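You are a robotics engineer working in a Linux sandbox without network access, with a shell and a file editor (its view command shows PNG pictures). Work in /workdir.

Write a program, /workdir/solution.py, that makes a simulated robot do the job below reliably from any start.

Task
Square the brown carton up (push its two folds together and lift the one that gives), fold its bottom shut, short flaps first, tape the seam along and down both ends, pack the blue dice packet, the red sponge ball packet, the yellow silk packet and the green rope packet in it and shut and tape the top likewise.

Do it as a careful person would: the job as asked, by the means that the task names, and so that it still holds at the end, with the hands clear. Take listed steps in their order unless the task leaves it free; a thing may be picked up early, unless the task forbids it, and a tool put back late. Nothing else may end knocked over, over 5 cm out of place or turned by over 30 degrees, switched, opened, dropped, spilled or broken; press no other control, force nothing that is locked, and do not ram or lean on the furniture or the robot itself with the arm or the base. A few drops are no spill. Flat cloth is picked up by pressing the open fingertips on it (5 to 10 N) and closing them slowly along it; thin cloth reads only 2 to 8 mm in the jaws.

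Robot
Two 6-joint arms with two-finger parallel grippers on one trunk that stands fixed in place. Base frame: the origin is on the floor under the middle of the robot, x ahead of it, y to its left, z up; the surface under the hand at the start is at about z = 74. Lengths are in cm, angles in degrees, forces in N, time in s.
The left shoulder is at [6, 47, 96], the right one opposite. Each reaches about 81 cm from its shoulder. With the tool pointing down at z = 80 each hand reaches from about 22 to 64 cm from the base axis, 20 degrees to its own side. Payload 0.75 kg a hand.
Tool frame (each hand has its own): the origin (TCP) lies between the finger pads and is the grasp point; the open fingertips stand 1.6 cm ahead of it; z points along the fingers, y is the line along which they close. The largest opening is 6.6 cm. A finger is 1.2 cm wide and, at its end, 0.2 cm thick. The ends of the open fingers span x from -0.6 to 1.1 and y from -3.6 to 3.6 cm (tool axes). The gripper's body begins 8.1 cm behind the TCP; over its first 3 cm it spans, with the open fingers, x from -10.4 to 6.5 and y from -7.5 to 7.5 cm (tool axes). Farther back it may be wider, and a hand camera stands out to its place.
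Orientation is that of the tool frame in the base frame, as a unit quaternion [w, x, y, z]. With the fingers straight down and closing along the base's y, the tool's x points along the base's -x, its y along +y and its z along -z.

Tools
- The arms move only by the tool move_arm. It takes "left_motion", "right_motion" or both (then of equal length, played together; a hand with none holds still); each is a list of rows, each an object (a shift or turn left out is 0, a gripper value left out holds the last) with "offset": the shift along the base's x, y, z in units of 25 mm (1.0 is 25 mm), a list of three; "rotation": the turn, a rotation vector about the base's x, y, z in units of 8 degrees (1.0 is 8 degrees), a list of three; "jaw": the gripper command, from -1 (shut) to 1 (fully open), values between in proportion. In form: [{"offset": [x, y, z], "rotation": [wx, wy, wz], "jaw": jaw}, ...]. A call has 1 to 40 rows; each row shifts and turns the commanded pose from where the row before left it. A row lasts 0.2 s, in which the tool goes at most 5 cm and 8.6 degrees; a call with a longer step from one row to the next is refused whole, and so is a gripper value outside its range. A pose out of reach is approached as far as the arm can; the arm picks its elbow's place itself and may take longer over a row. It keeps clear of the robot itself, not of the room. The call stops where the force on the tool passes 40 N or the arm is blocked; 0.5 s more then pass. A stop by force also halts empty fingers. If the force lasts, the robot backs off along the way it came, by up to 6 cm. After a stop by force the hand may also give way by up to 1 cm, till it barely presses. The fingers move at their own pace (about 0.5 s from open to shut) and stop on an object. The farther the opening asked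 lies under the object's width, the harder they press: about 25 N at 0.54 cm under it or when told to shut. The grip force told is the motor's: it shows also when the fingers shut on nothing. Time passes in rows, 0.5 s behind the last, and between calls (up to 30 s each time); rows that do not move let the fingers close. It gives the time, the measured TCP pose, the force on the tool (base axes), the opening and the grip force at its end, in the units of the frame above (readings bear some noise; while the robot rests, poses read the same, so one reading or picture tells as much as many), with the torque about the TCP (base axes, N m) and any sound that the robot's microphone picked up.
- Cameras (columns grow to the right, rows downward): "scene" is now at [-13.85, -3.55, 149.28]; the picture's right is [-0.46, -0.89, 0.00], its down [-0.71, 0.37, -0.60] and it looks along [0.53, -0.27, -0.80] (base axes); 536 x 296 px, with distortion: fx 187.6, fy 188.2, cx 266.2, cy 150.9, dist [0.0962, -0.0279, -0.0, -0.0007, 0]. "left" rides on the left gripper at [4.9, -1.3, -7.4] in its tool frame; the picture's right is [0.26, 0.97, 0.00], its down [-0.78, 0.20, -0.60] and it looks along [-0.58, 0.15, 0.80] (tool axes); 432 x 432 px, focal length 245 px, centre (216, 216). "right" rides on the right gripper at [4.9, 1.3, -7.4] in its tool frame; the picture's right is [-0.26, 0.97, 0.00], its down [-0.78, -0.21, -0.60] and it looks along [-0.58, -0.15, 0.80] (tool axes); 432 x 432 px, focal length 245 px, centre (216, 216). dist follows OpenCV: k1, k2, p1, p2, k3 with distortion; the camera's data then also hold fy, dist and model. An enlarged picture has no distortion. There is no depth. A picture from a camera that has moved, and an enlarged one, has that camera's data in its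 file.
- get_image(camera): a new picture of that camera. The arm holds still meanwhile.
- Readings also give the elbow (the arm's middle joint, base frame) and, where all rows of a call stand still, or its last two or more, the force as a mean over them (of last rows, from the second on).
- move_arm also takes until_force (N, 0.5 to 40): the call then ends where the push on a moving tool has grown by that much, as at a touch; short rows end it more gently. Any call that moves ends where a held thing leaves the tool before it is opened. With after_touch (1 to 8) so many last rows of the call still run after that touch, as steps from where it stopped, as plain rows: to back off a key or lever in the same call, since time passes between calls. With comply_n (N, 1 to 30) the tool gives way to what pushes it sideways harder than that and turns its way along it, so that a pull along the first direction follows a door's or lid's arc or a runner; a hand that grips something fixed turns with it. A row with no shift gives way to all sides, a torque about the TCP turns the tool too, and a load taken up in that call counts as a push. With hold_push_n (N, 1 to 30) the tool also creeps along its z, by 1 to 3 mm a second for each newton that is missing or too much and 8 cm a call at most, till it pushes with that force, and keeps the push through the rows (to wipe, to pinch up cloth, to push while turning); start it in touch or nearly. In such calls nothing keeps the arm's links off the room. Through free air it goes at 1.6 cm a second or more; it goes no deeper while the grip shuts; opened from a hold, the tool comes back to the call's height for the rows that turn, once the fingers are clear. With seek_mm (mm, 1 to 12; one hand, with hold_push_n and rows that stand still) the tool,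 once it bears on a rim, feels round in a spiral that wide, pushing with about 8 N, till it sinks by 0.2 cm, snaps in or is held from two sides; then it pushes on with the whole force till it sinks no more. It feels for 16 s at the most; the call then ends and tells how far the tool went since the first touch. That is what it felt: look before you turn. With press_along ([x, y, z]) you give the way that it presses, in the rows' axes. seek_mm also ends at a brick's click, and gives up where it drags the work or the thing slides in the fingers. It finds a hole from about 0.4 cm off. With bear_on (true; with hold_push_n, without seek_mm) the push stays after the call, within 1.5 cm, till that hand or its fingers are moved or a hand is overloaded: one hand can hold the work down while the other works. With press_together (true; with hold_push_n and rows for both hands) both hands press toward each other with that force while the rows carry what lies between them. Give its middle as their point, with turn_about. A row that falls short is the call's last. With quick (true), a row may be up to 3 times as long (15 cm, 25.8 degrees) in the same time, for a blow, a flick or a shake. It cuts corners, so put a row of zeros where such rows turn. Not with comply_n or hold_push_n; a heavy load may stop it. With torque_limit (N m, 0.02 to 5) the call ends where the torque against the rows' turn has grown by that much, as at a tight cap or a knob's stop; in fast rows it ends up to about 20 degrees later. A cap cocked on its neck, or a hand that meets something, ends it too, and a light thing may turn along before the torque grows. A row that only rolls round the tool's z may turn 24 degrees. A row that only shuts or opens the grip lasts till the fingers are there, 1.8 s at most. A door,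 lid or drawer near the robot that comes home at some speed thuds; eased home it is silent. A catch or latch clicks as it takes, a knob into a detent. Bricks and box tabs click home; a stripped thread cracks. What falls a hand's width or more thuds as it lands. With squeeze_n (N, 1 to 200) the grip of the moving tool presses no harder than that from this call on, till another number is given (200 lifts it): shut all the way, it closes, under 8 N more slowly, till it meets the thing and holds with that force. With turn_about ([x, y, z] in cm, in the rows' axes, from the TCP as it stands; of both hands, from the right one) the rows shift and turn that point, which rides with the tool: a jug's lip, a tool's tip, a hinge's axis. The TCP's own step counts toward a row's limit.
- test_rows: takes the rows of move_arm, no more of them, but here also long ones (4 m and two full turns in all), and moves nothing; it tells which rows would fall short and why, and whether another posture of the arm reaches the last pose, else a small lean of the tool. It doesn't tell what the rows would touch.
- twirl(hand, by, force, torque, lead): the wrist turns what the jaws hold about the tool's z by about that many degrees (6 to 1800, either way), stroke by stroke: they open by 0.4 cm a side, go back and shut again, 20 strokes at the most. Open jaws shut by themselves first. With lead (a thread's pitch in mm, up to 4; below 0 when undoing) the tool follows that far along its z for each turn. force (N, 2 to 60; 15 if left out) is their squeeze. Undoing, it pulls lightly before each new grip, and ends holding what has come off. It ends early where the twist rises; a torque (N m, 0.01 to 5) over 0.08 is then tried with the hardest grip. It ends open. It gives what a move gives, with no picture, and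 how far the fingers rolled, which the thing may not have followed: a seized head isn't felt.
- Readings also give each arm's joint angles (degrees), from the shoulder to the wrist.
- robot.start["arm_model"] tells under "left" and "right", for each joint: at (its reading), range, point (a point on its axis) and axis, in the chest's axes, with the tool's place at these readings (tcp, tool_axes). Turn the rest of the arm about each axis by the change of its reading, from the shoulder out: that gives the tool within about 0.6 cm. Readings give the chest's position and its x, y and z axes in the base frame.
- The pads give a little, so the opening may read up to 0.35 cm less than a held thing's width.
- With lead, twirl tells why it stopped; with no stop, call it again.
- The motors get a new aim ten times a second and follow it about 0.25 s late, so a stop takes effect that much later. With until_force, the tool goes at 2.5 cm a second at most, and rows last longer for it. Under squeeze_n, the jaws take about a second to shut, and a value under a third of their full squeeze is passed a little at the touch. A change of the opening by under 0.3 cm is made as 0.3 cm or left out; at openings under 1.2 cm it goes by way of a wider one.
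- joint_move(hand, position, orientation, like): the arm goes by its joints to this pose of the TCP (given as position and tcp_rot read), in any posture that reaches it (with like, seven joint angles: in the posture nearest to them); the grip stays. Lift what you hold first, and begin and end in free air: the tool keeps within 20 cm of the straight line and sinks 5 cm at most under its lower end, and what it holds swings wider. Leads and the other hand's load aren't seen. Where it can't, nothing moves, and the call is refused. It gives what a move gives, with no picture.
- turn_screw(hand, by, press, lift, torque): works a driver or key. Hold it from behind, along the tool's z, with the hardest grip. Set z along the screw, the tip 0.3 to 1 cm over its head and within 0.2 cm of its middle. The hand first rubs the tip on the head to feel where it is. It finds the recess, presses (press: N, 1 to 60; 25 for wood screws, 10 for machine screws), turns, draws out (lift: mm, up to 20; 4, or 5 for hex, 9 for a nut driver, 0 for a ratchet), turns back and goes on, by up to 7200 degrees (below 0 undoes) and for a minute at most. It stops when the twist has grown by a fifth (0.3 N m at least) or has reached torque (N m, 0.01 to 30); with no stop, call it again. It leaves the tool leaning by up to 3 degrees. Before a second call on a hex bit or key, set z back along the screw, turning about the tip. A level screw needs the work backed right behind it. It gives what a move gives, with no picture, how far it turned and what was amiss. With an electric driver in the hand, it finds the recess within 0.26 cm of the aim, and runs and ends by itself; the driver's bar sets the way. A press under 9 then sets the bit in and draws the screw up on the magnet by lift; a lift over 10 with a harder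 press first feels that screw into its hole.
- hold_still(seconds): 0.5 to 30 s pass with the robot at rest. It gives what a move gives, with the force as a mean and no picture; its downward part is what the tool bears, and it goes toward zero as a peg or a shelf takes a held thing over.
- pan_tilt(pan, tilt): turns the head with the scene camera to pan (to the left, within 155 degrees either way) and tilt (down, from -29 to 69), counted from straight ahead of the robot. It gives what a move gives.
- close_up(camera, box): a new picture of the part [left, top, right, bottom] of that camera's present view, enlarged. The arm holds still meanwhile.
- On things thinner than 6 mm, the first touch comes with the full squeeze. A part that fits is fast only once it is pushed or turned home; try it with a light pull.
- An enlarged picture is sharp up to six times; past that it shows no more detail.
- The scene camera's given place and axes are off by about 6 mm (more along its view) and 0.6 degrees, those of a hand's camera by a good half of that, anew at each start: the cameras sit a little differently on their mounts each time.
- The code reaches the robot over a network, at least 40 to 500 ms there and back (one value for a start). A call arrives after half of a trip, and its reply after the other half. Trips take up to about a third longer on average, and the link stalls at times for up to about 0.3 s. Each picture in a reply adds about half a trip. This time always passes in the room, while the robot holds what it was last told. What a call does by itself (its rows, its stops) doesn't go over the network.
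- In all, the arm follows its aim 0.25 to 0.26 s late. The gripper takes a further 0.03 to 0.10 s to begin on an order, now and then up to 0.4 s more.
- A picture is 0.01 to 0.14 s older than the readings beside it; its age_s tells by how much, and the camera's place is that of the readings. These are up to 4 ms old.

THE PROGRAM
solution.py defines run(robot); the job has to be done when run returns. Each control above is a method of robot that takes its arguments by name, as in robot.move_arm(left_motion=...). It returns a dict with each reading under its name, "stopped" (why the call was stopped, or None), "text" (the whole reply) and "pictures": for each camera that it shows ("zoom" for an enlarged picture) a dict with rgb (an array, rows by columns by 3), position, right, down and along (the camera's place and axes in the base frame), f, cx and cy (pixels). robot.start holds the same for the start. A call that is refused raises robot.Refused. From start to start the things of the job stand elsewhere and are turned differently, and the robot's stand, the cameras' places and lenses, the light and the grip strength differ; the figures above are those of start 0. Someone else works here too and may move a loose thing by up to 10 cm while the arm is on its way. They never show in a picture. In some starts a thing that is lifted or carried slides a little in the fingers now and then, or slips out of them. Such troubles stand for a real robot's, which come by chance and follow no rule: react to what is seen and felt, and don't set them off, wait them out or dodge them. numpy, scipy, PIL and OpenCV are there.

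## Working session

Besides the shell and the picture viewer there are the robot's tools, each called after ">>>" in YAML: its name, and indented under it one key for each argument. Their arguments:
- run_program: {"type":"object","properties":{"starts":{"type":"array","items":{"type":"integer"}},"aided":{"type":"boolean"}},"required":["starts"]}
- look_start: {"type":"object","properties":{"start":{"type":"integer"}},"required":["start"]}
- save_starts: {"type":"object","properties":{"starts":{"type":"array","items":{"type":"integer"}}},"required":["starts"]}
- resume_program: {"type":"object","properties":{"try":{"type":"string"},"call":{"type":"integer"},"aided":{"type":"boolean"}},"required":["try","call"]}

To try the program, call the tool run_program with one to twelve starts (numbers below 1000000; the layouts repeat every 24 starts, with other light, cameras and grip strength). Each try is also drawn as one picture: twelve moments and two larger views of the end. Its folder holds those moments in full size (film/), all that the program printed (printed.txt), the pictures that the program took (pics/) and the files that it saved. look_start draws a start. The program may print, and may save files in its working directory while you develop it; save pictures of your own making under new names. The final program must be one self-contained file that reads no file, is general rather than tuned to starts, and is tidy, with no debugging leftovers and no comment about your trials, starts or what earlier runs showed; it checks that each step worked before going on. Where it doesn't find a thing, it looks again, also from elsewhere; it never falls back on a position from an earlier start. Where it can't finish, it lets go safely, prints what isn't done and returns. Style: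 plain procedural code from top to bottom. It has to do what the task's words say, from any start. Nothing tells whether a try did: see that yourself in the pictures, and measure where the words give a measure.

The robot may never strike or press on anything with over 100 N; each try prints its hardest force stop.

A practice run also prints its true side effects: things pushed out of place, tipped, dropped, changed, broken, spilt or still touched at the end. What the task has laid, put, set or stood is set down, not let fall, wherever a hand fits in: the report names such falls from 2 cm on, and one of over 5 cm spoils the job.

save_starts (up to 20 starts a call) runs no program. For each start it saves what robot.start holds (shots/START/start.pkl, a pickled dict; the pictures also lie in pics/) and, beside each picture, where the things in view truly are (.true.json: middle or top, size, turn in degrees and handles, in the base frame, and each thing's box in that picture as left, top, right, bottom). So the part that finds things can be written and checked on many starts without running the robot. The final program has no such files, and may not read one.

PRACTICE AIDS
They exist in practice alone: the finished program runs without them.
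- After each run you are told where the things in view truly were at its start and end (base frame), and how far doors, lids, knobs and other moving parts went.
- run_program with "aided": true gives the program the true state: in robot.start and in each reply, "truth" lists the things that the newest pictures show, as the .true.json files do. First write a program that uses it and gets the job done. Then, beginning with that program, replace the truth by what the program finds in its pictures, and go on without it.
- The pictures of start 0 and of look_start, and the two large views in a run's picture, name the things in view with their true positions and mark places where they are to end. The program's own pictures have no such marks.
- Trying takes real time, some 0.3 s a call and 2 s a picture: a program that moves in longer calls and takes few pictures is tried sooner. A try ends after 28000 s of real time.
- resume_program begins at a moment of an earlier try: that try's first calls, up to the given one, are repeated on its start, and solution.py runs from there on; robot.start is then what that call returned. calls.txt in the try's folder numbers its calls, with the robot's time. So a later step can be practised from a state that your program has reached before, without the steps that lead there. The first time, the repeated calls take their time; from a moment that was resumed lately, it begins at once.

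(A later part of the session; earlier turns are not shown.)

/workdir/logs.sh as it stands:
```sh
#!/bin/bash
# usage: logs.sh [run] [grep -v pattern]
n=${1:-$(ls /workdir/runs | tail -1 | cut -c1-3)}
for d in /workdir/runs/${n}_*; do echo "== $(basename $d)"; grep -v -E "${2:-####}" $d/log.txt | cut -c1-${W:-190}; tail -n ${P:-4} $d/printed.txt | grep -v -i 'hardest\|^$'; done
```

```bash
cd /workdir && cat src/25_seebox.py src/50_flat.py
```

```text
# ---------------------------------------------------------------- finding the box

# The box is known by the middle of its rim, the heading of its length, the skew of its short walls and
# how far its four upper flaps are folded in: far short, near short, left long, right long.
RIM_UPSIDE_DOWN = TABLE + 17.6
RIM_UPRIGHT = TABLE + 10.3
SLANTS = 16


def line_maps(rgb):
    """For each slant of a line in the picture, how plainly an edge of that slant runs through each pixel."""
    maps = colours(rgb)
    layers = np.dstack([maps['light'], 2 * maps['r'], 2 * maps['b']])
    y, x = np.mgrid[-10:11, -10:11]
    steps = []
    for a in np.arange(SLANTS) * 180 / SLANTS:
        along, across = x * cosd(a) + y * sind(a), y * cosd(a) - x * sind(a)
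        kernel = across * np.exp(-(along / 4.5) ** 2 / 2 - (across / 0.9) ** 2 / 2)
        steps.append(np.linalg.norm(cv2.filter2D(layers, -1, kernel / np.abs(kernel).sum()), axis=2))
    steps = np.array(steps)
    plain = steps ** 2 / (steps ** 2 + (3 * np.median(steps)) ** 2)
    clear = 1 - cv2.dilate(cv2.medianBlur(maps['robot'], 5), np.ones((7, 7)))
    return (plain - 0.6 * ndimage.gaussian_filter(plain, (0, 7, 7)) - 0.1) * clear


def panels(box):
    """The middles and the two half sides of the four walls and the four upper flaps."""
    u, w = heading(box['yaw']), heading(box['yaw'] + 90)
    rim, up, depth = box['rim'], Z, box['rim'][2] - TABLE
    if box['lying']:
        rim, up, w, depth = level(rim - w * 5.05, TABLE + 0.2 + 7.65 * cosd(box['skew'])), -w, Z, 17.5
    v = w * cosd(box['skew']) + u * sind(box['skew'])
    out = u * cosd(box['skew']) - w * sind(box['skew'])
    hinges = rim + np.array([u * 11.2, u * -11.2, v * 7.65, v * -7.65])
    halves = np.array([v * 7.65] * 2 + [u * 11.2] * 2)
    flaps = 3.7 * (np.outer(cosd(box['flaps']), up) - sind(box['flaps'])[:, None] * [out, -out, w, -w])
    return (np.vstack([hinges - up * depth / 2, hinges + flaps - np.outer((0.35, 0.35, 0, 0), up)]),
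            np.vstack([halves, halves * 0.975]), np.vstack([[up * depth / 2] * 4, flaps]))


def box_edges(cam, box):
    """Points along the edges of the box that a camera sees, their slant in the picture and their weight."""
    middles, a, b = panels(box)
    t = np.linspace(-0.9, 0.9, 10)[:, None, None]
    points = np.array([middles + a + b * t, middles - a + b * t, middles + b + a * t, middles - b + a * t])
    steps = np.diff(project(cam, points[:, [0, -1]]), axis=1) / 9
    weights = np.ones((4, 10, 8)) * np.linalg.norm(steps, axis=-1)
    weights[:2, :, :4] *= 0.5
    weights[2, :, :4] *= np.minimum(1, 0.1 + np.abs(box['flaps']) / 45)
    weights[3, :, 4:] = 0
    weights[..., 4:6] *= min(box['flaps'][2:]) < 75
    slants = np.round(np.arctan2(steps[..., 1], steps[..., 0]) * SLANTS / np.pi).astype(int) % SLANTS
    rays, normals = points.reshape(-1, 3) - cam['place'], np.cross(a, b)
    reach = ((middles - cam['place']) * normals).sum(1) / (rays @ normals.T + 1e-9)
    hidden = reach < 0.997
    for side in (a, b):
        hidden &= np.abs(reach * (rays @ side.T) - ((middles - cam['place']) * side).sum(1)) < (side ** 2).sum(1)
    shown = ~hidden.any(1) & (weights.ravel() > 0)
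    return points.reshape(-1, 3)[shown], np.repeat(slants, 10, axis=1).ravel()[shown], weights.ravel()[shown]


def fit_box(cam, expected, reach, turn, bent):
    """The box that explains a picture best within a reach and a turn of the expected one, and how well.

    bent lists the flaps that may stand far from their expected angle.
    """
    sharp = line_maps(cam['rgb'])
    soft = ndimage.gaussian_filter(sharp, (0, 1.6, 1.6))
    scale = 100 * cam['f'] / norm(expected['rim'] - cam['place'])
    shut = min(expected['flaps'][2:]) > 75
    doubt = vec(6, 6, 20, 3 if expected['taped'] else 15, *[25 if k in bent else 4 for k in range(4)])

    def changed(x):
        return dict(expected, rim=expected['rim'] + level(x, 0), yaw=expected['yaw'] + x[2],
                    skew=expected['skew'] + x[3], flaps=expected['flaps'] + x[4:] * [not shut, not shut, 1, 1])

    def score(x, lines=soft):
        points, slants, weights = box_edges(cam, changed(x))
        uv = project(cam, points)
        fit = ndimage.map_coordinates(lines, [slants, uv[:, 1], uv[:, 0]], order=1) @ weights
        return fit / scale - 0.02 * np.log1p((x / doubt) ** 2).sum()

    shifts = np.array([(x, y, 0) for x in np.arange(-reach, reach + 0.1, 0.6) for y in np.arange(-reach, reach + 0.1, 0.5)])
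    rough = []
    for yaw in np.arange(-turn, turn + 1, 3):
        for skew in [0] if expected['taped'] or shut else range(-20, 21, 4):
            x = vec(0, 0, yaw, skew - expected['skew'], 0, 0, 0, 0)
            points, slants, weights = box_edges(cam, changed(x))
            uv = np.clip(np.round(project(cam, points + shifts[:, None])).astype(int), 0, np.array(soft.shape[:0:-1]) - 1)
            x[:2] = shifts[(soft[slants, uv[..., 1], uv[..., 0]] @ weights).argmax(), :2]
            rough.append(x)
    fits = []
    for x in sorted(rough, key=score)[-5:]:
        for k in range(4, 8):
            angles = np.arange(-60, 121, 4) - expected['flaps'][k - 4]
            x = max((np.r_[x[:k], a, x[k + 1:]] for a in [0, *angles]), key=score)
        x, _ = climb(score, x, vec(0.5, 0.5, 2, 3, 4, 4, 4, 4), 2)
        fits.append(climb(lambda x: score(x, sharp), x, vec(0.25, 0.25, 1, 1.5, 3, 3, 3, 3), 3))
    x, fit = max(fits, key=lambda f: f[1])
    return changed(x), fit


def find_box(box, bent=()):
    """The box as the scene camera shows it, if it is in about the given state; else None."""
    for turn in (15, 9, 9):
        cam = look_at(level(box['rim'], box['rim'][2] - 3), 22)
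        found, fit = fit_box(cam, box, 10 if turn > 9 else 3, turn, bent)
        if norm(found['rim'] - box['rim']) < 5 and abs(found['yaw'] - box['yaw']) < turn - 2:
            break
        box = dict(box, rim=found['rim'], yaw=found['yaw'])
    return dict(found, fit=fit) if fit > (0.33 if min(box['flaps'][2:]) > 75 else 0.5) else None


def likeliest_box(*states):
    """The box in the first of some states if that fits plainly, or else in the one that fits best."""
    found = []
    for state in states:
        found += filter(None, [find_box(state)])
        if found and found[0]['fit'] > 0.7:
            break
    return max(found, key=lambda box: box['fit'], default=None)


def see_box(*bent):
    S['box'] = insist('the box as it should stand now', find_box, S['box'], bent)


# ---------------------------------------------------------------- making room

def outline(place, yaw, x, y):
    """Points round a level rectangle."""
    corners = np.array([(x[0], y[0], 0), (x[1], y[0], 0), (x[1], y[1], 0), (x[0], y[1], 0)], float)
    sides = [np.linspace(a, b, 12, endpoint=False) for a, b in zip(corners, np.roll(corners, -1, 0))]
    return place + np.vstack(sides) @ rot(Z, yaw).T


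def gun_points(place, yaw):
    return place + np.vstack([GUN_ROLL, GUN_HANDLE, GUN_ROLLER, GUN_ROLLER / 2]) @ rot(Z, yaw).T


def clearance(points, place, yaw, half):
    """How far the nearest point lies outside a level rectangle; below 0 inside it."""
    over = np.abs((points - place) @ rot(Z, yaw))[:, :2] - half
    return (np.linalg.norm(np.maximum(over, 0), axis=1) + np.minimum(over.max(1), 0)).min()


def survey():
    """Finds the table's edge, the packets, the tray and the gun."""
    cam = look_at(vec(45, -15, TABLE), 34)
    maps = colours(cam['rgb'])
    S['wood'] = vec(*[np.median(plan_view(cam, maps[k], vec(45, -25, TABLE), (30, 80), 0.5)) for k in 'rb'])
    S['glow'] = np.median(plan_view(cam, maps['light'], vec(45, -25, TABLE), (30, 80), 0.5))
    S['edge'] = find_table_edge(cam)
    S['gun'] = S['gun home'] = insist('the tape gun', find_gun)
    S['packets'] = {name: insist(f'the {name} packet', find_packet, name, vec(46, 10, 0), (24, 26), TRAY_FLOOR)
                    for name in PACKETS}
    middle = level(np.mean([place for place, _ in S['packets'].values()], 0), TRAY_FLOOR)
    yaw = S['packets']['yellow'][1] + np.arange(-18, 19, 6)
    S['tray place'] = insist('the tray', locate, tray_model(), middle, 5, yaw, 16, 0.1)
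    S['tray'] = outline(*S['tray place'], (-10.5, 10.5), (-13.5, 13.5))


def insist(what, find, *args):
    """Looks for a thing, and once more with the hands out of the way."""
    found = find(*args)
    if found is None:
        park(*[h for h in HANDS if h not in S['busy']])
        found = find(*args)
    if found is None:
        raise Trouble(f'I cannot find {what}')
    return found


def slide_gun(goal, goal_yaw):
    """Slides the tape gun over the table by its handle."""
    for _ in range(3):
        place, yaw = S['gun'] = insist('the tape gun', find_gun)
        if norm(place - goal) < 1.5 and abs(wrap(yaw - goal_yaw)) < 8:
            return

        def grip(t):
            a = yaw + wrap(goal_yaw - yaw) * t
            return place + (goal - place) * t + rot(Z, a) @ vec(-7, -1.8, 0), tilted(heading(a), 0)

        travel(right=raised(grip(0), 12) + (6.0,))
        come_down(6, right=grip(0))
        jaws('right', 0, 4)
        if gap('right') > 1:
            follow(right=[grip(t) for t in (0.3, 0.6, 0.9, 1, 1)], mask=FLAT, step=1)
        jaws('right', 6)
        relax('right')
        park('right')
    S['gun'] = insist('the tape gun', find_gun)


def make_room():
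    """Slides the gun to the right where the carton needs its place or the wrist could not take it."""
    place, yaw = S['gun']
    place = vec(np.clip(place[0], 42, 56), min(place[1], S['tray'][:, 1].min() - 52), place[2])
    S['gun rest'] = place, bearing(place - shoulder('right')) + 22
    if norm(place - S['gun'][0]) > 2 or not -8 < wrap(yaw - S['gun rest'][1]) < 25:
        slide_gun(*S['gun rest'])
    S['gun rest'] = S['gun']


# ---------------------------------------------------------------- squaring the carton up

FLAT_HALF = vec(18.6, 12.5)


def fold_finger(u, tilt):
    """Axes of a hand at a fold: it closes along u and leans that way, with the camera's mount out of the way."""
    return pointing(u * sind(tilt) - Z * cosd(tilt), np.cross(u, Z))


def flat_penalty(place, yaw, things, packets):
    """How badly a flat carton at this place suits the hands that square it up; 0 is good."""
    u = heading(yaw)
    fold = level(place - u * 18.6, TABLE)
    faults = [1.5 - clearance(things, place, yaw, FLAT_HALF),
              -clearance(things, place, yaw, (21.5, 4.5)),
              -clearance(packets, fold, yaw, (7.5, 12.5)),
              strain('left', *tool_at(fold + u, fold_finger(u, 27))) + 1,
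              S['edge'] + 6.5 - fold[0], 35 - fold[0], fold[0] - S['edge'] - 25,
              (abs(wrap(yaw + 90)) - 8) / 4]
    return np.maximum(faults, 0).sum()


def drag_flat(place, yaw, goal, goal_yaw, things):
    """Drags the flat carton under the open fingertips. It only turns while it slides, so the way zigzags."""
    turn = np.clip(wrap(goal_yaw - yaw), -110, 110)
    roll = wrap(yaw + turn / 2 + 90, 180, 20) - yaw - turn / 2
    legs = int(abs(turn) / 10) + 1
    way = []
    for k in range(legs + 1):
        p, a = place + (goal - place) * k / legs, yaw + turn * k / legs
        if 0 < k < legs:
            p = max((p + vec(2.5 * (-1) ** k, d, 0) for d in (0, -1, 1, -2, 2, -4, 4, -6, 6)),
                    key=lambda q: min(2, clearance(things, q, a, FLAT_HALF)))
        way.append(tool_at(level(p, TABLE + 1), tilted(heading(a + roll), 0)))
    travel(right=raised(way[0], 9) + (6.6,))
    come_down(right=raised(way[0], 1))
    height = aim('right')[0][2] - way[0][0][2]
    follow(right=[raised(w, height) for w in way[:1] + way + way[-1:]], mask=FLAT, gain=0.5, cap=2,
           step=0.8, turn=3, still=3, hold_push_n=8)
    park('right')


def place_flat():
    """Brings the flat carton to where both hands reach its folds."""
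    things = np.vstack([S['tray'], gun_points(*S['gun'])])
    packets = np.vstack([outline(p, a, (-PACKETS[n][0] / 2, PACKETS[n][0] / 2), (-2, 2))
                         for n, (p, a) in S['packets'].items()])
    place, yaw = insist('the flat carton', find_flat)
    goals = [(vec(x, y, place[2]), a) for x in range(34, 48) for y in range(-38, -8) for a in (-94, -89, -84)]
    goal, goal_yaw = min(goals, key=lambda g: 0.005 * norm(g[0] - place) + sum(
        flat_penalty(g[0] + vec(d, d, 0), g[1], things, packets) for d in (-0.7, 0.7)))
    for _ in range(5):
        if flat_penalty(place, yaw, things, packets) < flat_penalty(goal, goal_yaw, things, packets) + 0.6:
            break
        drag_flat(place, yaw, goal, goal_yaw, things)
        place, yaw = insist('the flat carton', find_flat)
    return place, yaw


def push_folds(place, yaw, squeeze):
    """Pushes the two folds together, lifts the right one and bends the tube past square, as it springs back.

    The carton only gives when it is pushed between its two layers. So each hand leans on the table
    with one edge of its fingertips, which holds the other edge at the height of the fold.
    Gives the middle of the tube, or None if it stayed flat.
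    """
    u = heading(yaw)
    edges = {'left': TIPS - vec(0, 0.2, 0), 'right': TIPS + vec(0, 1.2, 0)}

    def tip(h):
        return pose(h)[0] + pose(h)[1] @ edges[h]

    def span():
        return norm(tip('right') - tip('left'))

    left = tool_at(level(place - u * 19.8, TABLE), fold_finger(u, 27), edges['left'])
    right = tool_at(level(place + u * 20.2, TABLE + 0.9), fold_finger(u, -22), edges['right'])
    travel(left=raised(left, 12) + (0,), right=raised(right, 12) + (2.0,))
    come_down(left=raised(left, 1.8), right=raised(right, 1.8))
    touch_down('left', 3.5, 12)
    touch_down('right', 3.5, 20)
    shift(left=-Z * 0.5, step=0.5)
    for _ in range(6):
        if (tip('left') - place) @ u > -18.8:
            break
        shift(left=u * 0.8, step=0.4, still=1)
    for _ in range(14):
        if force('right') @ u > squeeze or span() < 35:
            break
        shift(right=-u * 0.7, step=0.4, still=1)
    hinges = {'left': tip('left') + u * 22.3, 'right': level(tip('right') - u * 15, TABLE + 0.3)}
    flat, lag = span(), (pose('right')[0] - aim('right')[0]) @ u
    DBG('squeezed', flat, lag)

    def right_at(slope, radius):
        spot = hinges['right'] + (u * cosd(slope) + Z * sind(slope)) * radius
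        return tool_at(spot, fold_finger(u, np.interp(slope, (38, 84), (-22, -12))), edges['right'])

    def left_at(slope, radius, tilt):
        spot = hinges['left'] + (Z * sind(slope) - u * cosd(slope)) * radius
        return tool_at(spot, fold_finger(u, tilt), edges['left'])

    def both(*points):
        return {'left': [left_at(*w[:3]) for w in points], 'right': [right_at(*w[3:]) for w in points]}

    move(right=[raised(aim('right'), 3.5), right_at(28, 14.4 - lag / 2), right_at(41, 13.8)], step=0.5)
    DBG(40, flat - span())
    gave = flat > 35 and 0.45 < flat - span() < 3.5
    if gave:
        follow(**both((6, 21.3, 29, 46, 14.1), (9, 21.3, 40, 54, 14.3), (15, 21.6, 52, 68, 14.5),
                      (22, 21.8, 58, 84, 14.7), (29, 22, 60, 97, 14.8), (34, 22, 62, 105, 14.8)),
               mask=Z, cap=2.5, step=0.6, turn=2)
        DBG(135, span())
        call('hold_still', seconds=25)
        move(**both((28, 22.3, 58, 95, 15), (17, 22.3, 52, 86, 15), (9, 22.3, 41, 80, 15.2), (4, 22.8, 32, 72, 17)),
             step=0.8, turn=3)
        DBG('back')
    else:
        move(right=[right_at(a, 14.5) for a in (25, 12, 4)], step=0.8)
    shift(left=Z - u * 2.5, right=u * 2, step=0.8)
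    shift(left=Z * 12 - u * 8, right=Z * 3 + u * 3)
    park(*HANDS)
    return level(hinges['right'] - u * 11.2, TABLE) if gave else None


def square_up():
    for squeeze in (18, 21, 24, 16, 21, 27):
        place, yaw = place_flat()
        middle = push_folds(place, yaw, squeeze)
        if middle is not None:
            S['box'] = find_box({'rim': level(middle, TABLE + 7.85), 'yaw': wrap(yaw, 360, -90), 'skew': 0.0,
                                 'flaps': np.zeros(4), 'lying': True, 'taped': False})
            if S['box']:
                return
    raise Trouble('the carton stays flat')
```

```bash
cd /workdir && W=170 ./logs.sh 102 NONE
```

```text
== 102_start0
[56] cal [-1.5  0.1 -0.   4.  -0.8 -5.3 -0.1 -0.1  0.2  0.5 -0.8 -0.7 -0.1  0.4  0.2 -0.4  0.2 -0. ] 0.24
[56] #### ck survey t=103.6
[59] gun [ 48.5 -56.9  76.9] 6 err [0.3 0.4] -1
[61] blue [31.   5.2 76. ] 84 err [0.1 0.3] 0
[63] red [38.4  9.2 76.5] 76 err [0.2 0. ] -3
[65] yellow [43.9  3.5 75.8] 82 err [0.  0.3] -1
[67] green [50.8  6.3 76.3] 77 err [0.1 0.1] -1
[68] #### ck room t=103.6
[68] #### ck square t=103.6
[70] flat [ 44.  -33.1  74.7] 289 err [0.2 0.1] 0
[85] flat [ 36.1 -28.3  74.7] 274 err [0.1 0.1] 0
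[92] touch left True tip z 74.20
[94] touch right True tip z 74.02
[117] push_folds 18 [ 35.8 -20.3  74. ]
[118] box [ 36.4 -21.2  81.8] -86 fit 0.82  -0 skew 7/7 [-2  2  3  2] [-2  2  3  2] wall 83
[118] #### ck stand t=217.0
[133] box [ 38.6 -19.3  91.6] -86 fit 0.95 err [0.1 0.2] 0 skew 8/8 [-1 -1 -6  4] [ 0  0 -1  0]
[133] #### ck short t=251.9
[145] box [ 38.4 -20.6  91.6] -85 fit 0.96 err [0.1 0.3] -0 skew 3/3 [-1  1 -7  5] [ 0  0 -1  1]
[165] box [ 38.2 -21.   91.6] -83 fit 0.91 err [0.3 0. ] 1 skew 2/2 [58 61 -5  2] [56 61 -1  0]
[165] #### ck tuck t=312.1
[184] box [ 39.6 -14.8  91.6] -11 fit 0.83 err [0.5 0.1] -1 skew 2/2 [57 51 -3  1] [55 61 -3  1]
[193]   STOP row 4 (right hand): the held thing left the tool; the commanded pose is now the call move
[204]   STOP row 5 (right hand): the held thing left the tool; the commanded pose is now the call move
[208] box [ 39.3 -15.8  91.6] -9 fit 1.06 err [-0.   0.2] 0 skew 2/2 [91 87 -3 -1] [93 93 -1 -1]
[208] #### ck long t=388.0
[241] box [ 38.5 -15.8  91.6] -10 fit 0.49 err [0.1 0.1] 0 skew -3/-3 [90 90 90 91] [93 91 90 90]
[241] #### ck tape t=439.0
[243] gun [ 48.5 -56.9  76.9] 6 err [0.3 0.4] -1
[250] gun_lies_at True
[255] box [ 38.5 -15.8  91.6] -9 fit 0.50 err [0.1 0.1] 1 skew -3/-3 [90 90 88 90] [93 91 90 90]
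[257] seat [47.3 -1.  -0.4 -1.2] 68 true tilt 100 est 81.4
[261] seat [47.8 -1.1 -0.4 -1.6] 93 true tilt 91 est 90.0
[272] start_tape False
[274]   >> heard: snap
[279] seat [47.5 -1.4 -0.4 -2.6] 96 true tilt 91 est 89.8
[290] start_tape False
[292]   >> heard: snap
[297] seat [47.5 -1.5 -0.5 -2.9] 96 true tilt 91 est 89.6
[308] start_tape False
[310]   >> heard: snap
[315] seat [47.6 -1.5 -0.5 -3. ] 98 true tilt 91 est 89.4
[326] start_tape False
[331] seat [47.6 -1.6 -0.5 -2.2] 50 true tilt 91 est 90.0
[333]   >> heard: snap, rip
[343] seat [46.9 -1.6 -0.5 -0.6] 62 true tilt 91 est 89.5
[364]   >> heard: snap
[381] box [ 37.5 -16.   91.6] -7 fit 0.47 err [0.1 0.2] 0 skew -2/-2 [90 90 91 89] [90 91 90 90]
[383] seat [42.4 -2.1 -0.6 -1.8] 81 true tilt 87 est 85.1
[387] seat [43.3 -1.8 -0.5 -1.9] 93 true tilt 91 est 90.0
[398] start_tape False
[405] seat [46.6 -1.9 -0.6 -2. ] 89 true tilt 95 est 86.2
[416] start_tape False
[423] seat [49.6 -2.  -0.7 -1.9] 85 true tilt 95 est 86.3
[434] start_tape False
[436]   >> heard: snap
[441] seat [50.9 -2.3 -0.8 -1.7] 87 true tilt 93 est 87.6
[452] start_tape False
[457] seat [50.3 -3.  -0.8 -0.2] 45 true tilt 91 est 89.5
[459]   >> heard: snap, rip
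[469] seat [50.8 -2.7 -0.8  1.2] 53 true tilt 92 est 89.1
[490]   >> heard: snap
[507] box [ 38.7 -16.3  91.6] -4 fit 0.39 err [0.2 0.2] 1 skew -2/-2 [90 90 89 90] [90 91 90 90]
[510] seat [45.3 -2.8 -0.8  0.1] 74 true tilt 85 est 83.9
[514] seat [49.8 -2.7 -0.8 -0.1] 79 true tilt 95 est 86.3
[525] start_tape False
[532] seat [49.9 -2.9 -1.  -1.6] 79 true tilt 91 est 90.0
[543] start_tape False
[550] seat [49.5 -3.1 -1.  -2.2] 78 true tilt 91 est 90.0
[561] start_tape False
[564]   >> heard: snap
[568] seat [49.6 -3.1 -1.  -2.6] 74 true tilt 90 est 89.8
[579] start_tape False
[584] seat [48.5 -3.5 -0.7 -3.2] 38 true tilt 91 est 89.1
[586]   >> heard: snap, rip
[596] seat [48.1 -4.  -0.7 -1.5] 52 true tilt 93 est 89.6
[617]   >> heard: snap
[630]   MOVED red tape gun [ 52.4 -57.1  78. ] [51.9, -56.8, 76.9] hand 10 ['put_gun_back', 'jaws', 'move', 'call']
[634] TROUBLE the tape does not stick all the way
== 102_start21
[55] cal [-1.1 -0.1 -0.4  3.4  0.3  1.4  0.1 -0.5  0.1  0.4 -0.9  0.9 -0.7  0.   0.2 -0.3  0.   0.1] 0.24
[55] #### ck survey t=98.0
[58] gun [ 45.  -37.2  76.9] 12 err [0.7 0.4] 0
[60] blue [34.6 19.  76. ] 95 err [0.4 0.4] 1
[62] red [41.1 24.6 76.5] 91 err [0.5 0.4] 2
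[64] yellow [47.7 19.6 75.8] 93 err [0.4 0.2] 0
[66] green [53.8 23.8 76.3] 88 err [0.3 0.3] 0
[67] #### ck room t=98.0
[69] gun [ 45.  -37.2  76.9] 12 err [0.7 0.4] 0
[86] gun [ 45.1 -41.   76.9] 30 err [0.5 0.3] -1
[86] #### ck square t=122.9
[88] flat [ 38.2 -11.4  74.7] 272 err [0.5 0.3] 0
[102] flat [ 37.2 -12.6  74.7] 272 err [0.6 0.3] 1
[109] touch left True tip z 74.31
[111] touch right True tip z 74.26
[135] push_folds 18 [38.  -4.9 74. ]
[136] box [39.  -6.6 81.8] -89 fit 1.02  0 skew 5/5 [ 0  0  4 -4] [ 0  0  4 -4] wall 82
[136] #### ck stand t=226.2
[151] box [ 40.7 -13.4  91.6] -85 fit 0.85 err [0.5 0.2] 1 skew 12/10 [ 0  0 -6 -2] [0 0 0 0]
[151] #### ck short t=260.4
[163] box [ 40.9 -15.1  91.6] -83 fit 0.90 err [0.4 0.2] 1 skew 4/3 [-1 -2 -7 -1] [ 0 -2  0  0]
[183] box [ 40.6 -15.3  91.6] -81 fit 0.88 err [0.6 0.2] -0 skew 3/3 [57 53 -6 -3] [55 53 -1 -2]
[183] #### ck tuck t=318.6
[202] box [ 40.6 -13.6  91.6] -9 fit 0.80 err [1. 0.] 0 skew 3/3 [56 52 -5 -1] [55 52 -5 -2]
[226] box [ 40.4 -14.6  91.6] -7 fit 1.06 err [0.4 0.2] 0 skew 2/2 [94 91 -3 -1] [95 95 -3 -1]
[226] #### ck long t=393.8
[259] box [ 39.6 -13.2  91.6] -8 fit 0.49 err [0.2 0.1] -1 skew -1/2 [90 90 90 89] [95 99 90 91]
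[259] #### ck tape t=442.8
[261] gun [ 45.1 -40.9  76.9] 30 err [0.5 0.4] -1
[268] gun_lies_at True
[273] box [ 39.6 -13.2  91.6] -8 fit 0.50 err [0.3 0.1] -1 skew 0/2 [90 90 88 87] [95 99 90 91]
[275] seat [43.  -0.7 -0.9 -1.3] 53 true tilt 96 est 85.1
[279] seat [43.2 -1.4 -0.9 -2.1] 89 true tilt 91 est 89.9
[290] start_tape False
[297] seat [43.7 -1.2 -0.9 -3.1] 87 true tilt 91 est 88.9
[308] start_tape False
[315] seat [43.7 -1.3 -0.9 -3.3] 92 true tilt 90 est 89.8
[317]   >> heard: snap
[326] start_tape False
[333] seat [43.7 -1.3 -0.9 -3.6] 91 true tilt 90 est 89.8
[335]   >> heard: snap
[344] start_tape False
[349] seat [43.7 -0.9 -0.9 -4.3] 46 true tilt 90 est 89.9
[361] seat [43.  -0.9 -1.  -4.4] 58 true tilt 90 est 89.6
[383]   >> heard: snap
[399] box [ 39.4 -13.6  91.6] -4 fit 0.49 err [0.4 0.1] 1 skew 1/2 [90 90 89 88] [90 95 90 90]
[402] seat [39.2 -1.9 -1.  -3.6] 71 true tilt 89 est 85.4
[406] seat [41.3 -1.6 -1.  -3.5] 87 true tilt 93 est 88.9
[417] start_tape True
[422] seat [42.9 -1.6 -1.1 -3.1] 45 true tilt 93 est 88.3
[434] seat [43.5 -1.8 -1.1 -1.4] 55 true tilt 91 est 88.8
[456]   >> heard: snap
[462] box [ 40.  -13.5  91.6] -4 fit 0.68 err [0.8 0.4] 0 skew 2/2 [90 90 89 88] [90 95 89 90]
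[463] tape_shows False
[474] box [ 39.7 -13.5  91.6] -4 fit 0.54 err [0.3 0.4] 0 skew 1/2 [90 90 89 90] [90 95 90 90]
[475]   STOP row 15 (right hand): the arm was blocked (upper arm on something outside); the  call move
[476] seat [38.5 -2.1 -0.7  2.2] 27 true tilt 104 est 81.0
[477]   STOP row 2 (right hand): the arm was blocked (upper arm on something outside); the c call move
[478]   STOP row 3 (right hand): the arm was blocked (upper arm on something outside); the c call move
[481] seat [38.7 -1.5 -1.   1. ] 56 true tilt 88 est 86.6
[492] start_tape False
[499] seat [38.6 -1.6 -1.1  0.8] 100 true tilt 91 est 90.0
[510] start_tape False
[517] seat [38.6 -1.8 -1.2  0.8] 98 true tilt 92 est 89.3
[528] start_tape False
[535] seat [38.8 -1.8 -1.2  0.6] 98 true tilt 92 est 89.6
[546] start_tape False
[551] seat [38.5 -1.2 -1.2  0.5] 47 true tilt 92 est 89.9
[563] seat [39.6 -1.2 -1.2  1.7] 60 true tilt 93 est 88.8
[590]   STOP row 12 (right hand):  at 40 N  call move
[591]   STOP row 2 (right hand):  at 40 N  call move
[592]   STOP row 2 (right hand): the arm was blocked (upper arm on something outside); the c call move
[593]   STOP row 2 (right hand): the arm was blocked (upper arm on something outside); the c call move
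[595]   MOVED red tape gun [ 12.  -31.5 105.8] [2.6, -14.7, 88.2] hand 7 ['put_gun_back', 'jaws', 'move', 'call']
[597]   STOP row 3 (right hand): the arm was blocked (upper arm on something outside); the c call move
[598]   STOP row 5 (right hand): the arm was blocked (upper arm on something outside); the c call move
[598] TROUBLE the tape does not stick all the way
== 102_start4
[55] cal [-0.2 -0.2 -0.3  2.6  2.2  0.2  0.3 -0.4 -0.4  1.2 -0.9 -2.  -0.3  0.3 -0.8 -0.   0.2  1. ] 0.24
[55] #### ck survey t=110.5
[58] gun [ 45.6 -43.2  76.9] 17 err [1.2 0.6] 0
[60] blue [51.3  5.2 76. ] 4 err [0.4 0.7] 1
[62] red [45.7 11.6 76.5] 1 err [0.4 0.6] 3
[64] yellow [50.6 18.5 75.8] 5 err [0.3 0.9] 3
[66] green [46.3 24.5 76.3] -1 err [0.1 0.7] 2
[67] #### ck room t=110.5
[69] gun [ 45.6 -43.2  76.9] 17 err [1.2 0.6] 0
[86] gun [ 45.7 -50.9  76.9] 16 err [1.2 0.4] 0
[86] #### ck square t=142.8
[88] flat [ 43.4 -14.7  74.7] 353 err [0.7 0.7] 1
[110] flat [ 33.8 -23.3  74.7] 293 err [0.5 0.3] 0
[126] flat [ 35.4 -23.1  74.7] 280 err [0.7 0.4] 0
[141] flat [ 34.4 -23.   74.7] 275 err [0.7 0.3] 0
[155] flat [ 34.8 -22.8  74.7] 274 err [0.7 0.4] 1
[169] flat [ 34.9 -22.9  74.7] 273 err [0.6 0.4] 0
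[176] touch left True tip z 74.41
[178] touch right True tip z 74.36
[201] push_folds 18 [ 34.9 -15.   74. ]
[202] box [ 35.1 -15.9  81.8] -86 fit 0.72  1 skew 7/8 [-1 -1  0 11] [-1 -1  0 11] wall 82
[202] #### ck stand t=378.9
[217] box [ 40.9 -13.5  91.6] -85 fit 0.85 err [0.4 0.4] 1 skew 11/11 [ 0 -3 -7  5] [ 0 -3  0  0]
[217] #### ck short t=416.4
[229] box [ 40.9 -14.8  91.6] -83 fit 0.94 err [0.4 0.5] 1 skew 1/2 [-1 -2 -7  6] [ 0 -2  0  1]
[249] box [ 40.8 -15.2  91.6] -82 fit 0.89 err [0.6 0.3] 1 skew 2/3 [59 55 -6  3] [58 55  0  1]
[249] #### ck tuck t=480.6
[268] box [ 40.4 -13.5  91.6] -10 fit 0.82 err [0.8 0.4] 0 skew 1/1 [59 53 -3  2] [58 55 -3  1]
[292] box [ 40.1 -14.6  91.6] -5 fit 1.08 err [0.7 0.7] 2 skew 3/3 [93 92  0 -3] [96 97  0 -1]
[292] #### ck long t=563.6
[325] box [ 39.8 -14.5  91.6] -7 fit 0.55 err [0.5 0.5] 1 skew -2/-0 [90 90 90 90] [103 103  91  91]
[325] #### ck tape t=619.2
[327] gun [ 45.7 -50.9  76.9] 16 err [1.2 0.4] 0
[334] gun_lies_at True
[339] box [ 39.8 -14.5  91.6] -7 fit 0.55 err [0.6 0.4] 1 skew -0/-0 [90 90 87 90] [102 103  91  91]
[341] seat [42.2 -0.1 -0.8 -2.1] 39 true tilt 94 est 86.1
[345] seat [41.8 -0.5 -1.1 -2.9] 79 true tilt 90 est 89.3
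[356] start_tape False
[358]   >> heard: snap
[363] seat [41.7 -0.6 -1.1 -4. ] 82 true tilt 91 est 89.8
[374] start_tape True
[379] seat [41.1 -0.2 -1.2 -5. ] 43 true tilt 90 est 89.4
[391] seat [40.3 -0.3 -1.1 -4.3] 55 true tilt 90 est 89.7
[413]   >> heard: snap
[419] box [ 39.4 -14.   91.6] -4 fit 0.70 err [0.6 0.6] 1 skew 0/-0 [90 90 88 90] [ 90 101  91  91]
[420] tape_shows False
[431] box [ 39.4 -14.   91.6] -5 fit 0.53 err [0.6 0.6] 0 skew -1/-0 [90 90 91 89] [ 90 101  91  91]
[434] seat [33.7 -1.7 -1.1 -3.6] 78 true tilt 86 est 82.8
[438] seat [35.5 -1.6 -1.1 -4.2] 92 true tilt 92 est 89.1
[449] start_tape False
[456] seat [37.9 -1.5 -1.2 -4.4] 89 true tilt 94 est 87.0
[458]   >> heard: snap
[467] start_tape False
[474] seat [38.7 -1.5 -1.2 -4.2] 89 true tilt 93 est 88.0
[476]   >> heard: snap
[485] start_tape False
[492] seat [39.7 -1.6 -1.2 -4.1] 91 true tilt 93 est 88.2
[494]   >> heard: snap
[503] start_tape False
[508] seat [39.9 -0.9 -1.3 -4.5] 47 true tilt 92 est 89.6
[520] seat [40.3 -1.3 -1.3 -2.3] 58 true tilt 92 est 88.9
[541]   >> heard: snap
[558] box [ 39.9 -14.5  91.6] -3 fit 0.52 err [0.5 0.2] -0 skew -1/-0 [90 90 89 89] [90 99 91 91]
[561] seat [36.3 -1.8 -1.3 -2.1] 77 true tilt 88 est 85.7
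[565] seat [38.1 -1.7 -1.2 -3. ] 86 true tilt 92 est 89.3
[576] start_tape True
[581] seat [40.4 -1.3 -1.5 -3.6] 46 true tilt 95 est 87.5
[593] seat [40.8 -1.6 -1.5 -1.7] 59 true tilt 92 est 89.0
[614]   >> heard: snap
[621] box [ 40.4 -14.2  91.6] -1 fit 0.66 err [0.6 0.5] 1 skew 1/1 [90 90 89 89] [90 99 89 91]
[622] tape_shows True
[633] box [ 40.4 -14.2  91.6] -1 fit 0.66 err [0.6 0.6] 1 skew 0/0 [90 90 88 89] [99 99 91 91]
[633] #### ck flip t=1180.9
[661]   STOP row 4 (left hand):  at 40 N  call move
[668] box [ 41.4 -14.1  84.3] -1 fit 0.83 err [0.4 0.7] 0 skew 1/1 [-3  2  0  0] [-3  0  0  1]
[668] #### ck flare t=1245.5
[686] box [ 41.4 -12.9  84.3] 1 fit 1.04 err [0.6 0.4] 1 skew 0/0 [ -5   1 -34 -32] [ -5   0 -34 -31]
[686] #### ck pack t=1276.0
[706] box [ 42.5 -21.3  84.3] -87 fit 0.85 err [0.9 0.5] 0 skew 0/0 [ -1  -1 -36 -27] [  0  -1 -30 -23]
[708] green [46.3 24.5 76.3] -1 err [0.1 0.7] 2
[710] left sees green [46.3 24.6 76.3] -1 err [0.1 0.8] 2
[714] left sees green [46.7 24.7 76.3] -3 err [0.5 0.9] 0
[732] green [30.   0.3 75.7] 117 err [0.1 0.4] 1
[734] right sees green [30.  -0.1 75.7] 117 err [0.1 0. ] 1
[738] right sees green [30.1 -0.2 75.7] 116 err [ 0.2 -0.1] 0
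[758] red [45.7 11.7 76.5] 2 err [0.4 0.7] 4
[760] left sees red [45.7 11.9 76.5] -1 err [0.4 0.9] 1
[764] left sees red [45.8 11.9 76.5] -1 err [0.5 0.9] 1
[782] red [30.1  0.5 75.9] 117 err [0.2 0.4] 0
[784] right sees red [30.   0.1 75.9] 117 err [0.1 0. ] 0
[788] right sees red [30.   0.1 75.9] 117 err [0.1 0. ] 0
[808] yellow [50.4 18.2 75.8] 4 err [0.1 0.6] 2
[809]   MOVED yellow silk packet [50.3 17.6 75.8] [48.1, 13.7, 75.8] hand 9 ['pick', 'travel', 'move', 'call']
[810]   MOVED yellow silk packet [48.1 13.7 75.8] [47.0, 11.7, 75.8] hand 9 ['g', 'packet_near', 'hand_view', 'call']
[810] left sees yellow NOT FOUND
[814] yellow [46.8 12.  75.8] 6 err [0.1 0.8] 2
[816] left sees yellow [47.2 11.9 75.8] 4 err [0.5 0.7] 0
[820] left sees yellow [47.1 12.  75.8] 4 err [0.4 0.8] 0
[838] yellow [29.8  0.4 75.2] 117 err [0.2 0.3] 1
[840] right sees yellow [29.7  0.1 75.2] 117 err [0.1 0. ] 1
[844] right sees yellow [29.7  0.1 75.2] 117 err [0.1 0. ] 1
[864] blue [51.3  5.2 76. ] 4 err [0.4 0.7] 1
[866] left sees blue [51.4  5.2 76. ] 3 err [0.5 0.7] 0
[870] left sees blue [51.5  5.5 76. ] 3 err [0.6 1. ] 0
[888] blue [31.4  0.8 75.4] 119 err [1.6 0.7] 1
[890] right sees blue [29.9  0.2 75.4] 118 err [0.1 0.1] 0
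[894] right sees blue [29.9  0.1 75.4] 118 err [ 0.1 -0. ] 0
[913] box [ 43.  -21.5  84.3] -86 fit 0.93 err [0.9 0.4] 0 skew 0/0 [  0  -2 -37 -36] [  0  -2 -30 -31]
[913]      T blue dice packet [38.7, -27.4, 76.1] yaw=-87.0 tilt=0
[913]      T red sponge ball packet [44.9, -16.3, 76.6] yaw=88.0 tilt=0
[913]      T yellow silk packet [45.2, -26.0, 75.9] yaw=-90.0 tilt=0
[913]      T green rope packet [38.1, -17.3, 76.4] yaw=88.0 tilt=0
[913] #### ck short2 t=1680.0
[933] box [ 40.3 -13.4  84.3] -86 fit 0.98 err [0.5 0.4] 2 skew 1/1 [  1  -3 -39 -26] [  0  -3 -39 -23]
[954] box [ 40.  -13.6  84.3] -86 fit 0.94 err [0.5 0.3] 1 skew 0/0 [ 58  59 -39 -26] [ 58  59 -39 -23]
[954] #### ck tuck2 t=1748.7
[974] box [ 40.8 -13.5  84.3] -11 fit 0.95 err [0.6 0.7] 0 skew 0/0 [ 57  59 -32 -25] [ 58  60 -32 -23]
[985]   MOVED blue dice packet [ 45.7 -19.2  76.1] [44.6, -19.2, 76.1] hand 6 ['tuck_short_flaps', 'tuck', 'move', 'call']
[985]   MOVED yellow silk packet [ 46.1 -12.6  75.9] [45.0, -12.6, 75.9] hand 6 ['tuck_short_flaps', 'tuck', 'move', 'call']
[985]   MOVED green rope packet [ 35.8 -17.1  76.4] [34.7, -17.0, 76.4] hand 14 ['tuck_short_flaps', 'tuck', 'move', 'call']
[997]   MOVED blue dice packet [ 43.3 -19.   76.1] [44.3, -19.4, 76.1] hand 15 ['tuck_short_flaps', 'tuck', 'move', 'call']
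[997]   MOVED red sponge ball packet [ 33.5 -10.4  76.6] [34.5, -10.7, 76.6] hand 6 ['tuck_short_flaps', 'tuck', 'move', 'call']
[997]   MOVED yellow silk packet [ 43.4 -12.4  75.9] [44.4, -12.8, 75.9] hand 13 ['tuck_short_flaps', 'tuck', 'move', 'call']
[1001] box [ 40.  -14.2  84.3] -10 fit 1.02 err [0.3 0.7] 0 skew -0/-0 [ 85  76 -30 -25] [ 89  81 -30 -23]
[1001] #### ck long2 t=1871.9
[1037] box [ 39.  -13.7  84.3] -14 fit 0.56 err [0.6 0.4] 0 skew -1/-0 [90 90 90 90] [91 91 90 90]
[1037] #### ck tape2 t=1930.4
[1039] gun [ 46.9 -51.   76.9] 13 err [1.3 0.4] -1
[1046] gun_lies_at True
[1051] box [ 38.9 -13.8  84.3] -14 fit 0.58 err [0.5 0.3] -0 skew -1/-0 [90 90 89 89] [91 91 90 90]
[1053] seat [42.7 -0.4 -1.1 -1.7] 50 true tilt 94 est 87.0
[1057] seat [43.2 -0.4 -1.  -2.7] 80 true tilt 89 est 89.2
[1068] start_tape False
[1071]   >> heard: snap
[1075] seat [42.6 -0.3 -1.1 -3.2] 84 true tilt 90 est 89.7
[1084]   >> heard: snap, rip
[1086] start_tape True
[1091] seat [42.4 -0.4 -1.2 -3.9] 53 true tilt 89 est 89.9
[1103] seat [42.  -0.5 -1.2 -3.8] 55 true tilt 90 est 89.5
[1121]   >> heard: snap, rip, snap, rip
[1124]   >> heard: snap
[1131] box [ 39.  -13.6  84.3] -14 fit 0.54 err [0.6 0.6] 0 skew -1/-0 [90 90 88 88] [90 90 90 90]
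[1132] tape_shows False
[1143] box [ 38.9 -13.8  84.3] -14 fit 0.49 err [0.5 0.3] -0 skew -2/-0 [90 90 90 89] [90 90 90 90]
[1146] seat [37.8 -1.3 -1.3 -2.1] 88 true tilt 86 est 84.9
[1150] seat [39.  -0.9 -1.1 -0.8] 88 true tilt 90 est 90.0
[1161] start_tape False
[1163]   >> heard: snap
[1168] seat [41.5 -1.  -1.2 -2.1] 84 true tilt 93 est 87.2
[1177]   >> heard: snap, rip
[1179] start_tape True
[1184] seat [41.4 -1.2 -1.3 -1.7] 61 true tilt 91 est 89.8
[1196] seat [41.2 -1.4 -1.3 -0.8] 54 true tilt 92 est 89.5
[1215]   >> heard: snap, rip
[1217]   >> heard: snap
[1224] box [ 38.9 -13.6  84.3] -13 fit 0.55 err [0.6 0.6] 1 skew -1/-1 [90 90 92 88] [90 90 92 90]
[1225] tape_shows True
[1236] box [ 38.9 -13.5  84.3] -13 fit 0.54 err [0.6 0.6] 1 skew -1/-1 [90 90 92 88] [90 90 92 90]
[1236] #### ck home t=2307.5
[1238] gun [ 47.9 -50.9  76.9] 11 err [1.3 0.5] 0
[1255] gun [ 45.5 -43.4  76.9] 15 err [1.1 0.5] 0
[1255] #### ck end t=2334.6
== 102_start7
[55] cal [ 1.4  0.2  0.5 -2.9  0.7  0.6 -0.   0.7 -0.1  0.7 -0.2  1.1  0.5 -0.7 -0.5  0.3  0.3 -0.3] 0.25
[55] #### ck survey t=101.8
[58] gun [ 50.7 -52.   76.9] 10 err [-0.3  1. ] 0
[60] blue [57.5 12.1 76. ] 92 err [-1. -0.] 0
[62] red [51.3  6.9 76.5] 92 err [-0.5  0.2] 5
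[64] yellow [44.5 11.8 75.8] 91 err [-0.8 -0.1] 0
[66] green [38.5  8.1 76.3] 87 err [-0.5 -0. ] 1
[67] #### ck room t=101.8
[67] #### ck square t=101.8
[69] flat [ 42.8 -24.2  74.7] 271 err [-0.2  0.3] 1
[83] flat [ 41.4 -25.   74.7] 271 err [-0.2  0.3] 1
[97] flat [ 41.4 -25.   74.7] 271 err [-0.1  0.3] 1
[111] flat [ 41.3 -25.1  74.7] 271 err [-0.4  0.2] 0
[125] flat [ 41.5 -25.   74.7] 272 err [-0.1  0.3] 1
[139] flat [ 41.4 -25.   74.7] 272 err [-0.2  0.3] 1
[146] touch left True tip z 73.38
[148] touch right True tip z 73.63
[172] push_folds 18 [ 41.5 -17.2  74. ]
[173] box [ 41.5 -18.   81.8] -90 fit 0.95  0 skew 7/7 [-1  2  1 -1] [-1  2  1 -1] wall 82
[173] #### ck stand t=299.6
[188] box [ 40.2 -15.1  91.6] -85 fit 0.87 err [-0.4  0.3] 1 skew 9/8 [-1  0  0  1] [0 0 0 0]
[188] #### ck short t=335.8
[200] box [ 39.9 -16.5  91.6] -83 fit 0.87 err [-0.4  0.3] 1 skew 4/3 [-1  0  0  3] [0 0 0 0]
[220] box [ 39.9 -16.3  91.6] -83 fit 0.74 err [-0.5  0.3] 0 skew 4/3 [53 47 -1  1] [52 45  0  0]
[220] #### ck tuck t=395.5
[239] box [ 40.2 -13.8  91.6] -9 fit 0.73 err [-0.   0.1] 1 skew 2/2 [52 48 -1  1] [52 45 -1  0]
[248]   STOP row 7 (right hand): the held thing left the tool; the commanded pose is now the call move
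[263] box [ 39.2 -14.4  91.6] -10 fit 0.90 err [-0.3  0.2] 0 skew 0/0 [91 89 -2  0] [90 93 -2 -1]
[263] #### ck long t=472.0
[296] box [ 38.5 -12.3  91.6] -9 fit 0.37 err [-0.7  0.2] 1 skew 0/0 [90 90 90 91] [90 93 87 89]
[296] #### ck tape t=522.1
[298] gun [ 50.7 -52.   76.9] 10 err [-0.3  1. ] 0
[305] gun_lies_at True
[310] box [ 38.4 -12.4  91.6] -10 fit 0.38 err [-0.7  0.2] 0 skew -0/1 [90 90 91 91] [90 93 88 89]
[312] seat [50.7 -1.3 -0.5 -0.9] 66 true tilt 103 est 78.0
[316] seat [51.3 -1.4 -0.5 -1.2] 101 true tilt 90 est 89.8
[327] start_tape False
[334] seat [52.2 -1.7 -0.4 -0.7] 103 true tilt 91 est 88.8
[336]   >> heard: snap
[345] start_tape True
[350] seat [54.1 -1.8 -0.5 -1.2] 55 true tilt 92 est 87.9
[362] seat [54.2 -2.  -0.5 -0.3] 68 true tilt 91 est 89.6
[384]   >> heard: snap
[390] box [ 42.  -13.4  91.6] -3 fit 0.50 err [-0.4  0.3] 2 skew 0/0 [90 90 91 89] [90 93 91 89]
[391] tape_shows False
[402] box [ 41.8 -13.5  91.6] -5 fit 0.39 err [-0.7  0.2] -0 skew -1/1 [90 90 92 92] [90 93 89 90]
[404] seat [53.7 -2.2 -0.6 -1.4] 76 true tilt 90 est 88.6
[408] seat [52.6 -2.  -0.5 -0.9] 91 true tilt 90 est 89.3
[419] start_tape False
[426] seat [35.1 -1.5 -0.2 -1.2] 77 true tilt 73 est 73.0
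[437] start_tape False
[444] seat [34.3 -1.8 -0.3 -1.8] 107 true tilt 90 est 89.8
[455] start_tape False
[462] seat [34.4 -2.  -0.3 -2.5] 107 true tilt 91 est 89.7
[473] start_tape False
[478] seat [34.5 -1.6 -0.3 -2.1] 72 true tilt 91 est 89.6
[490] seat [34.2 -1.8 -0.4 -0.7] 78 true tilt 91 est 89.8
[512]   >> heard: snap
[528] box [ 43.  -17.6  91.6] -1 fit 0.33 err [-0.7 -2.1] 0 skew 0/1 [90 90 89 91] [90 93 90 90]
  File "solution.py", line 200, in move
    for k in range(max(map(len, ways.values()))):
                   ~~~^^^^^^^^^^^^^^^^^^^^^^^^^
ValueError: max() iterable argument is empty
```

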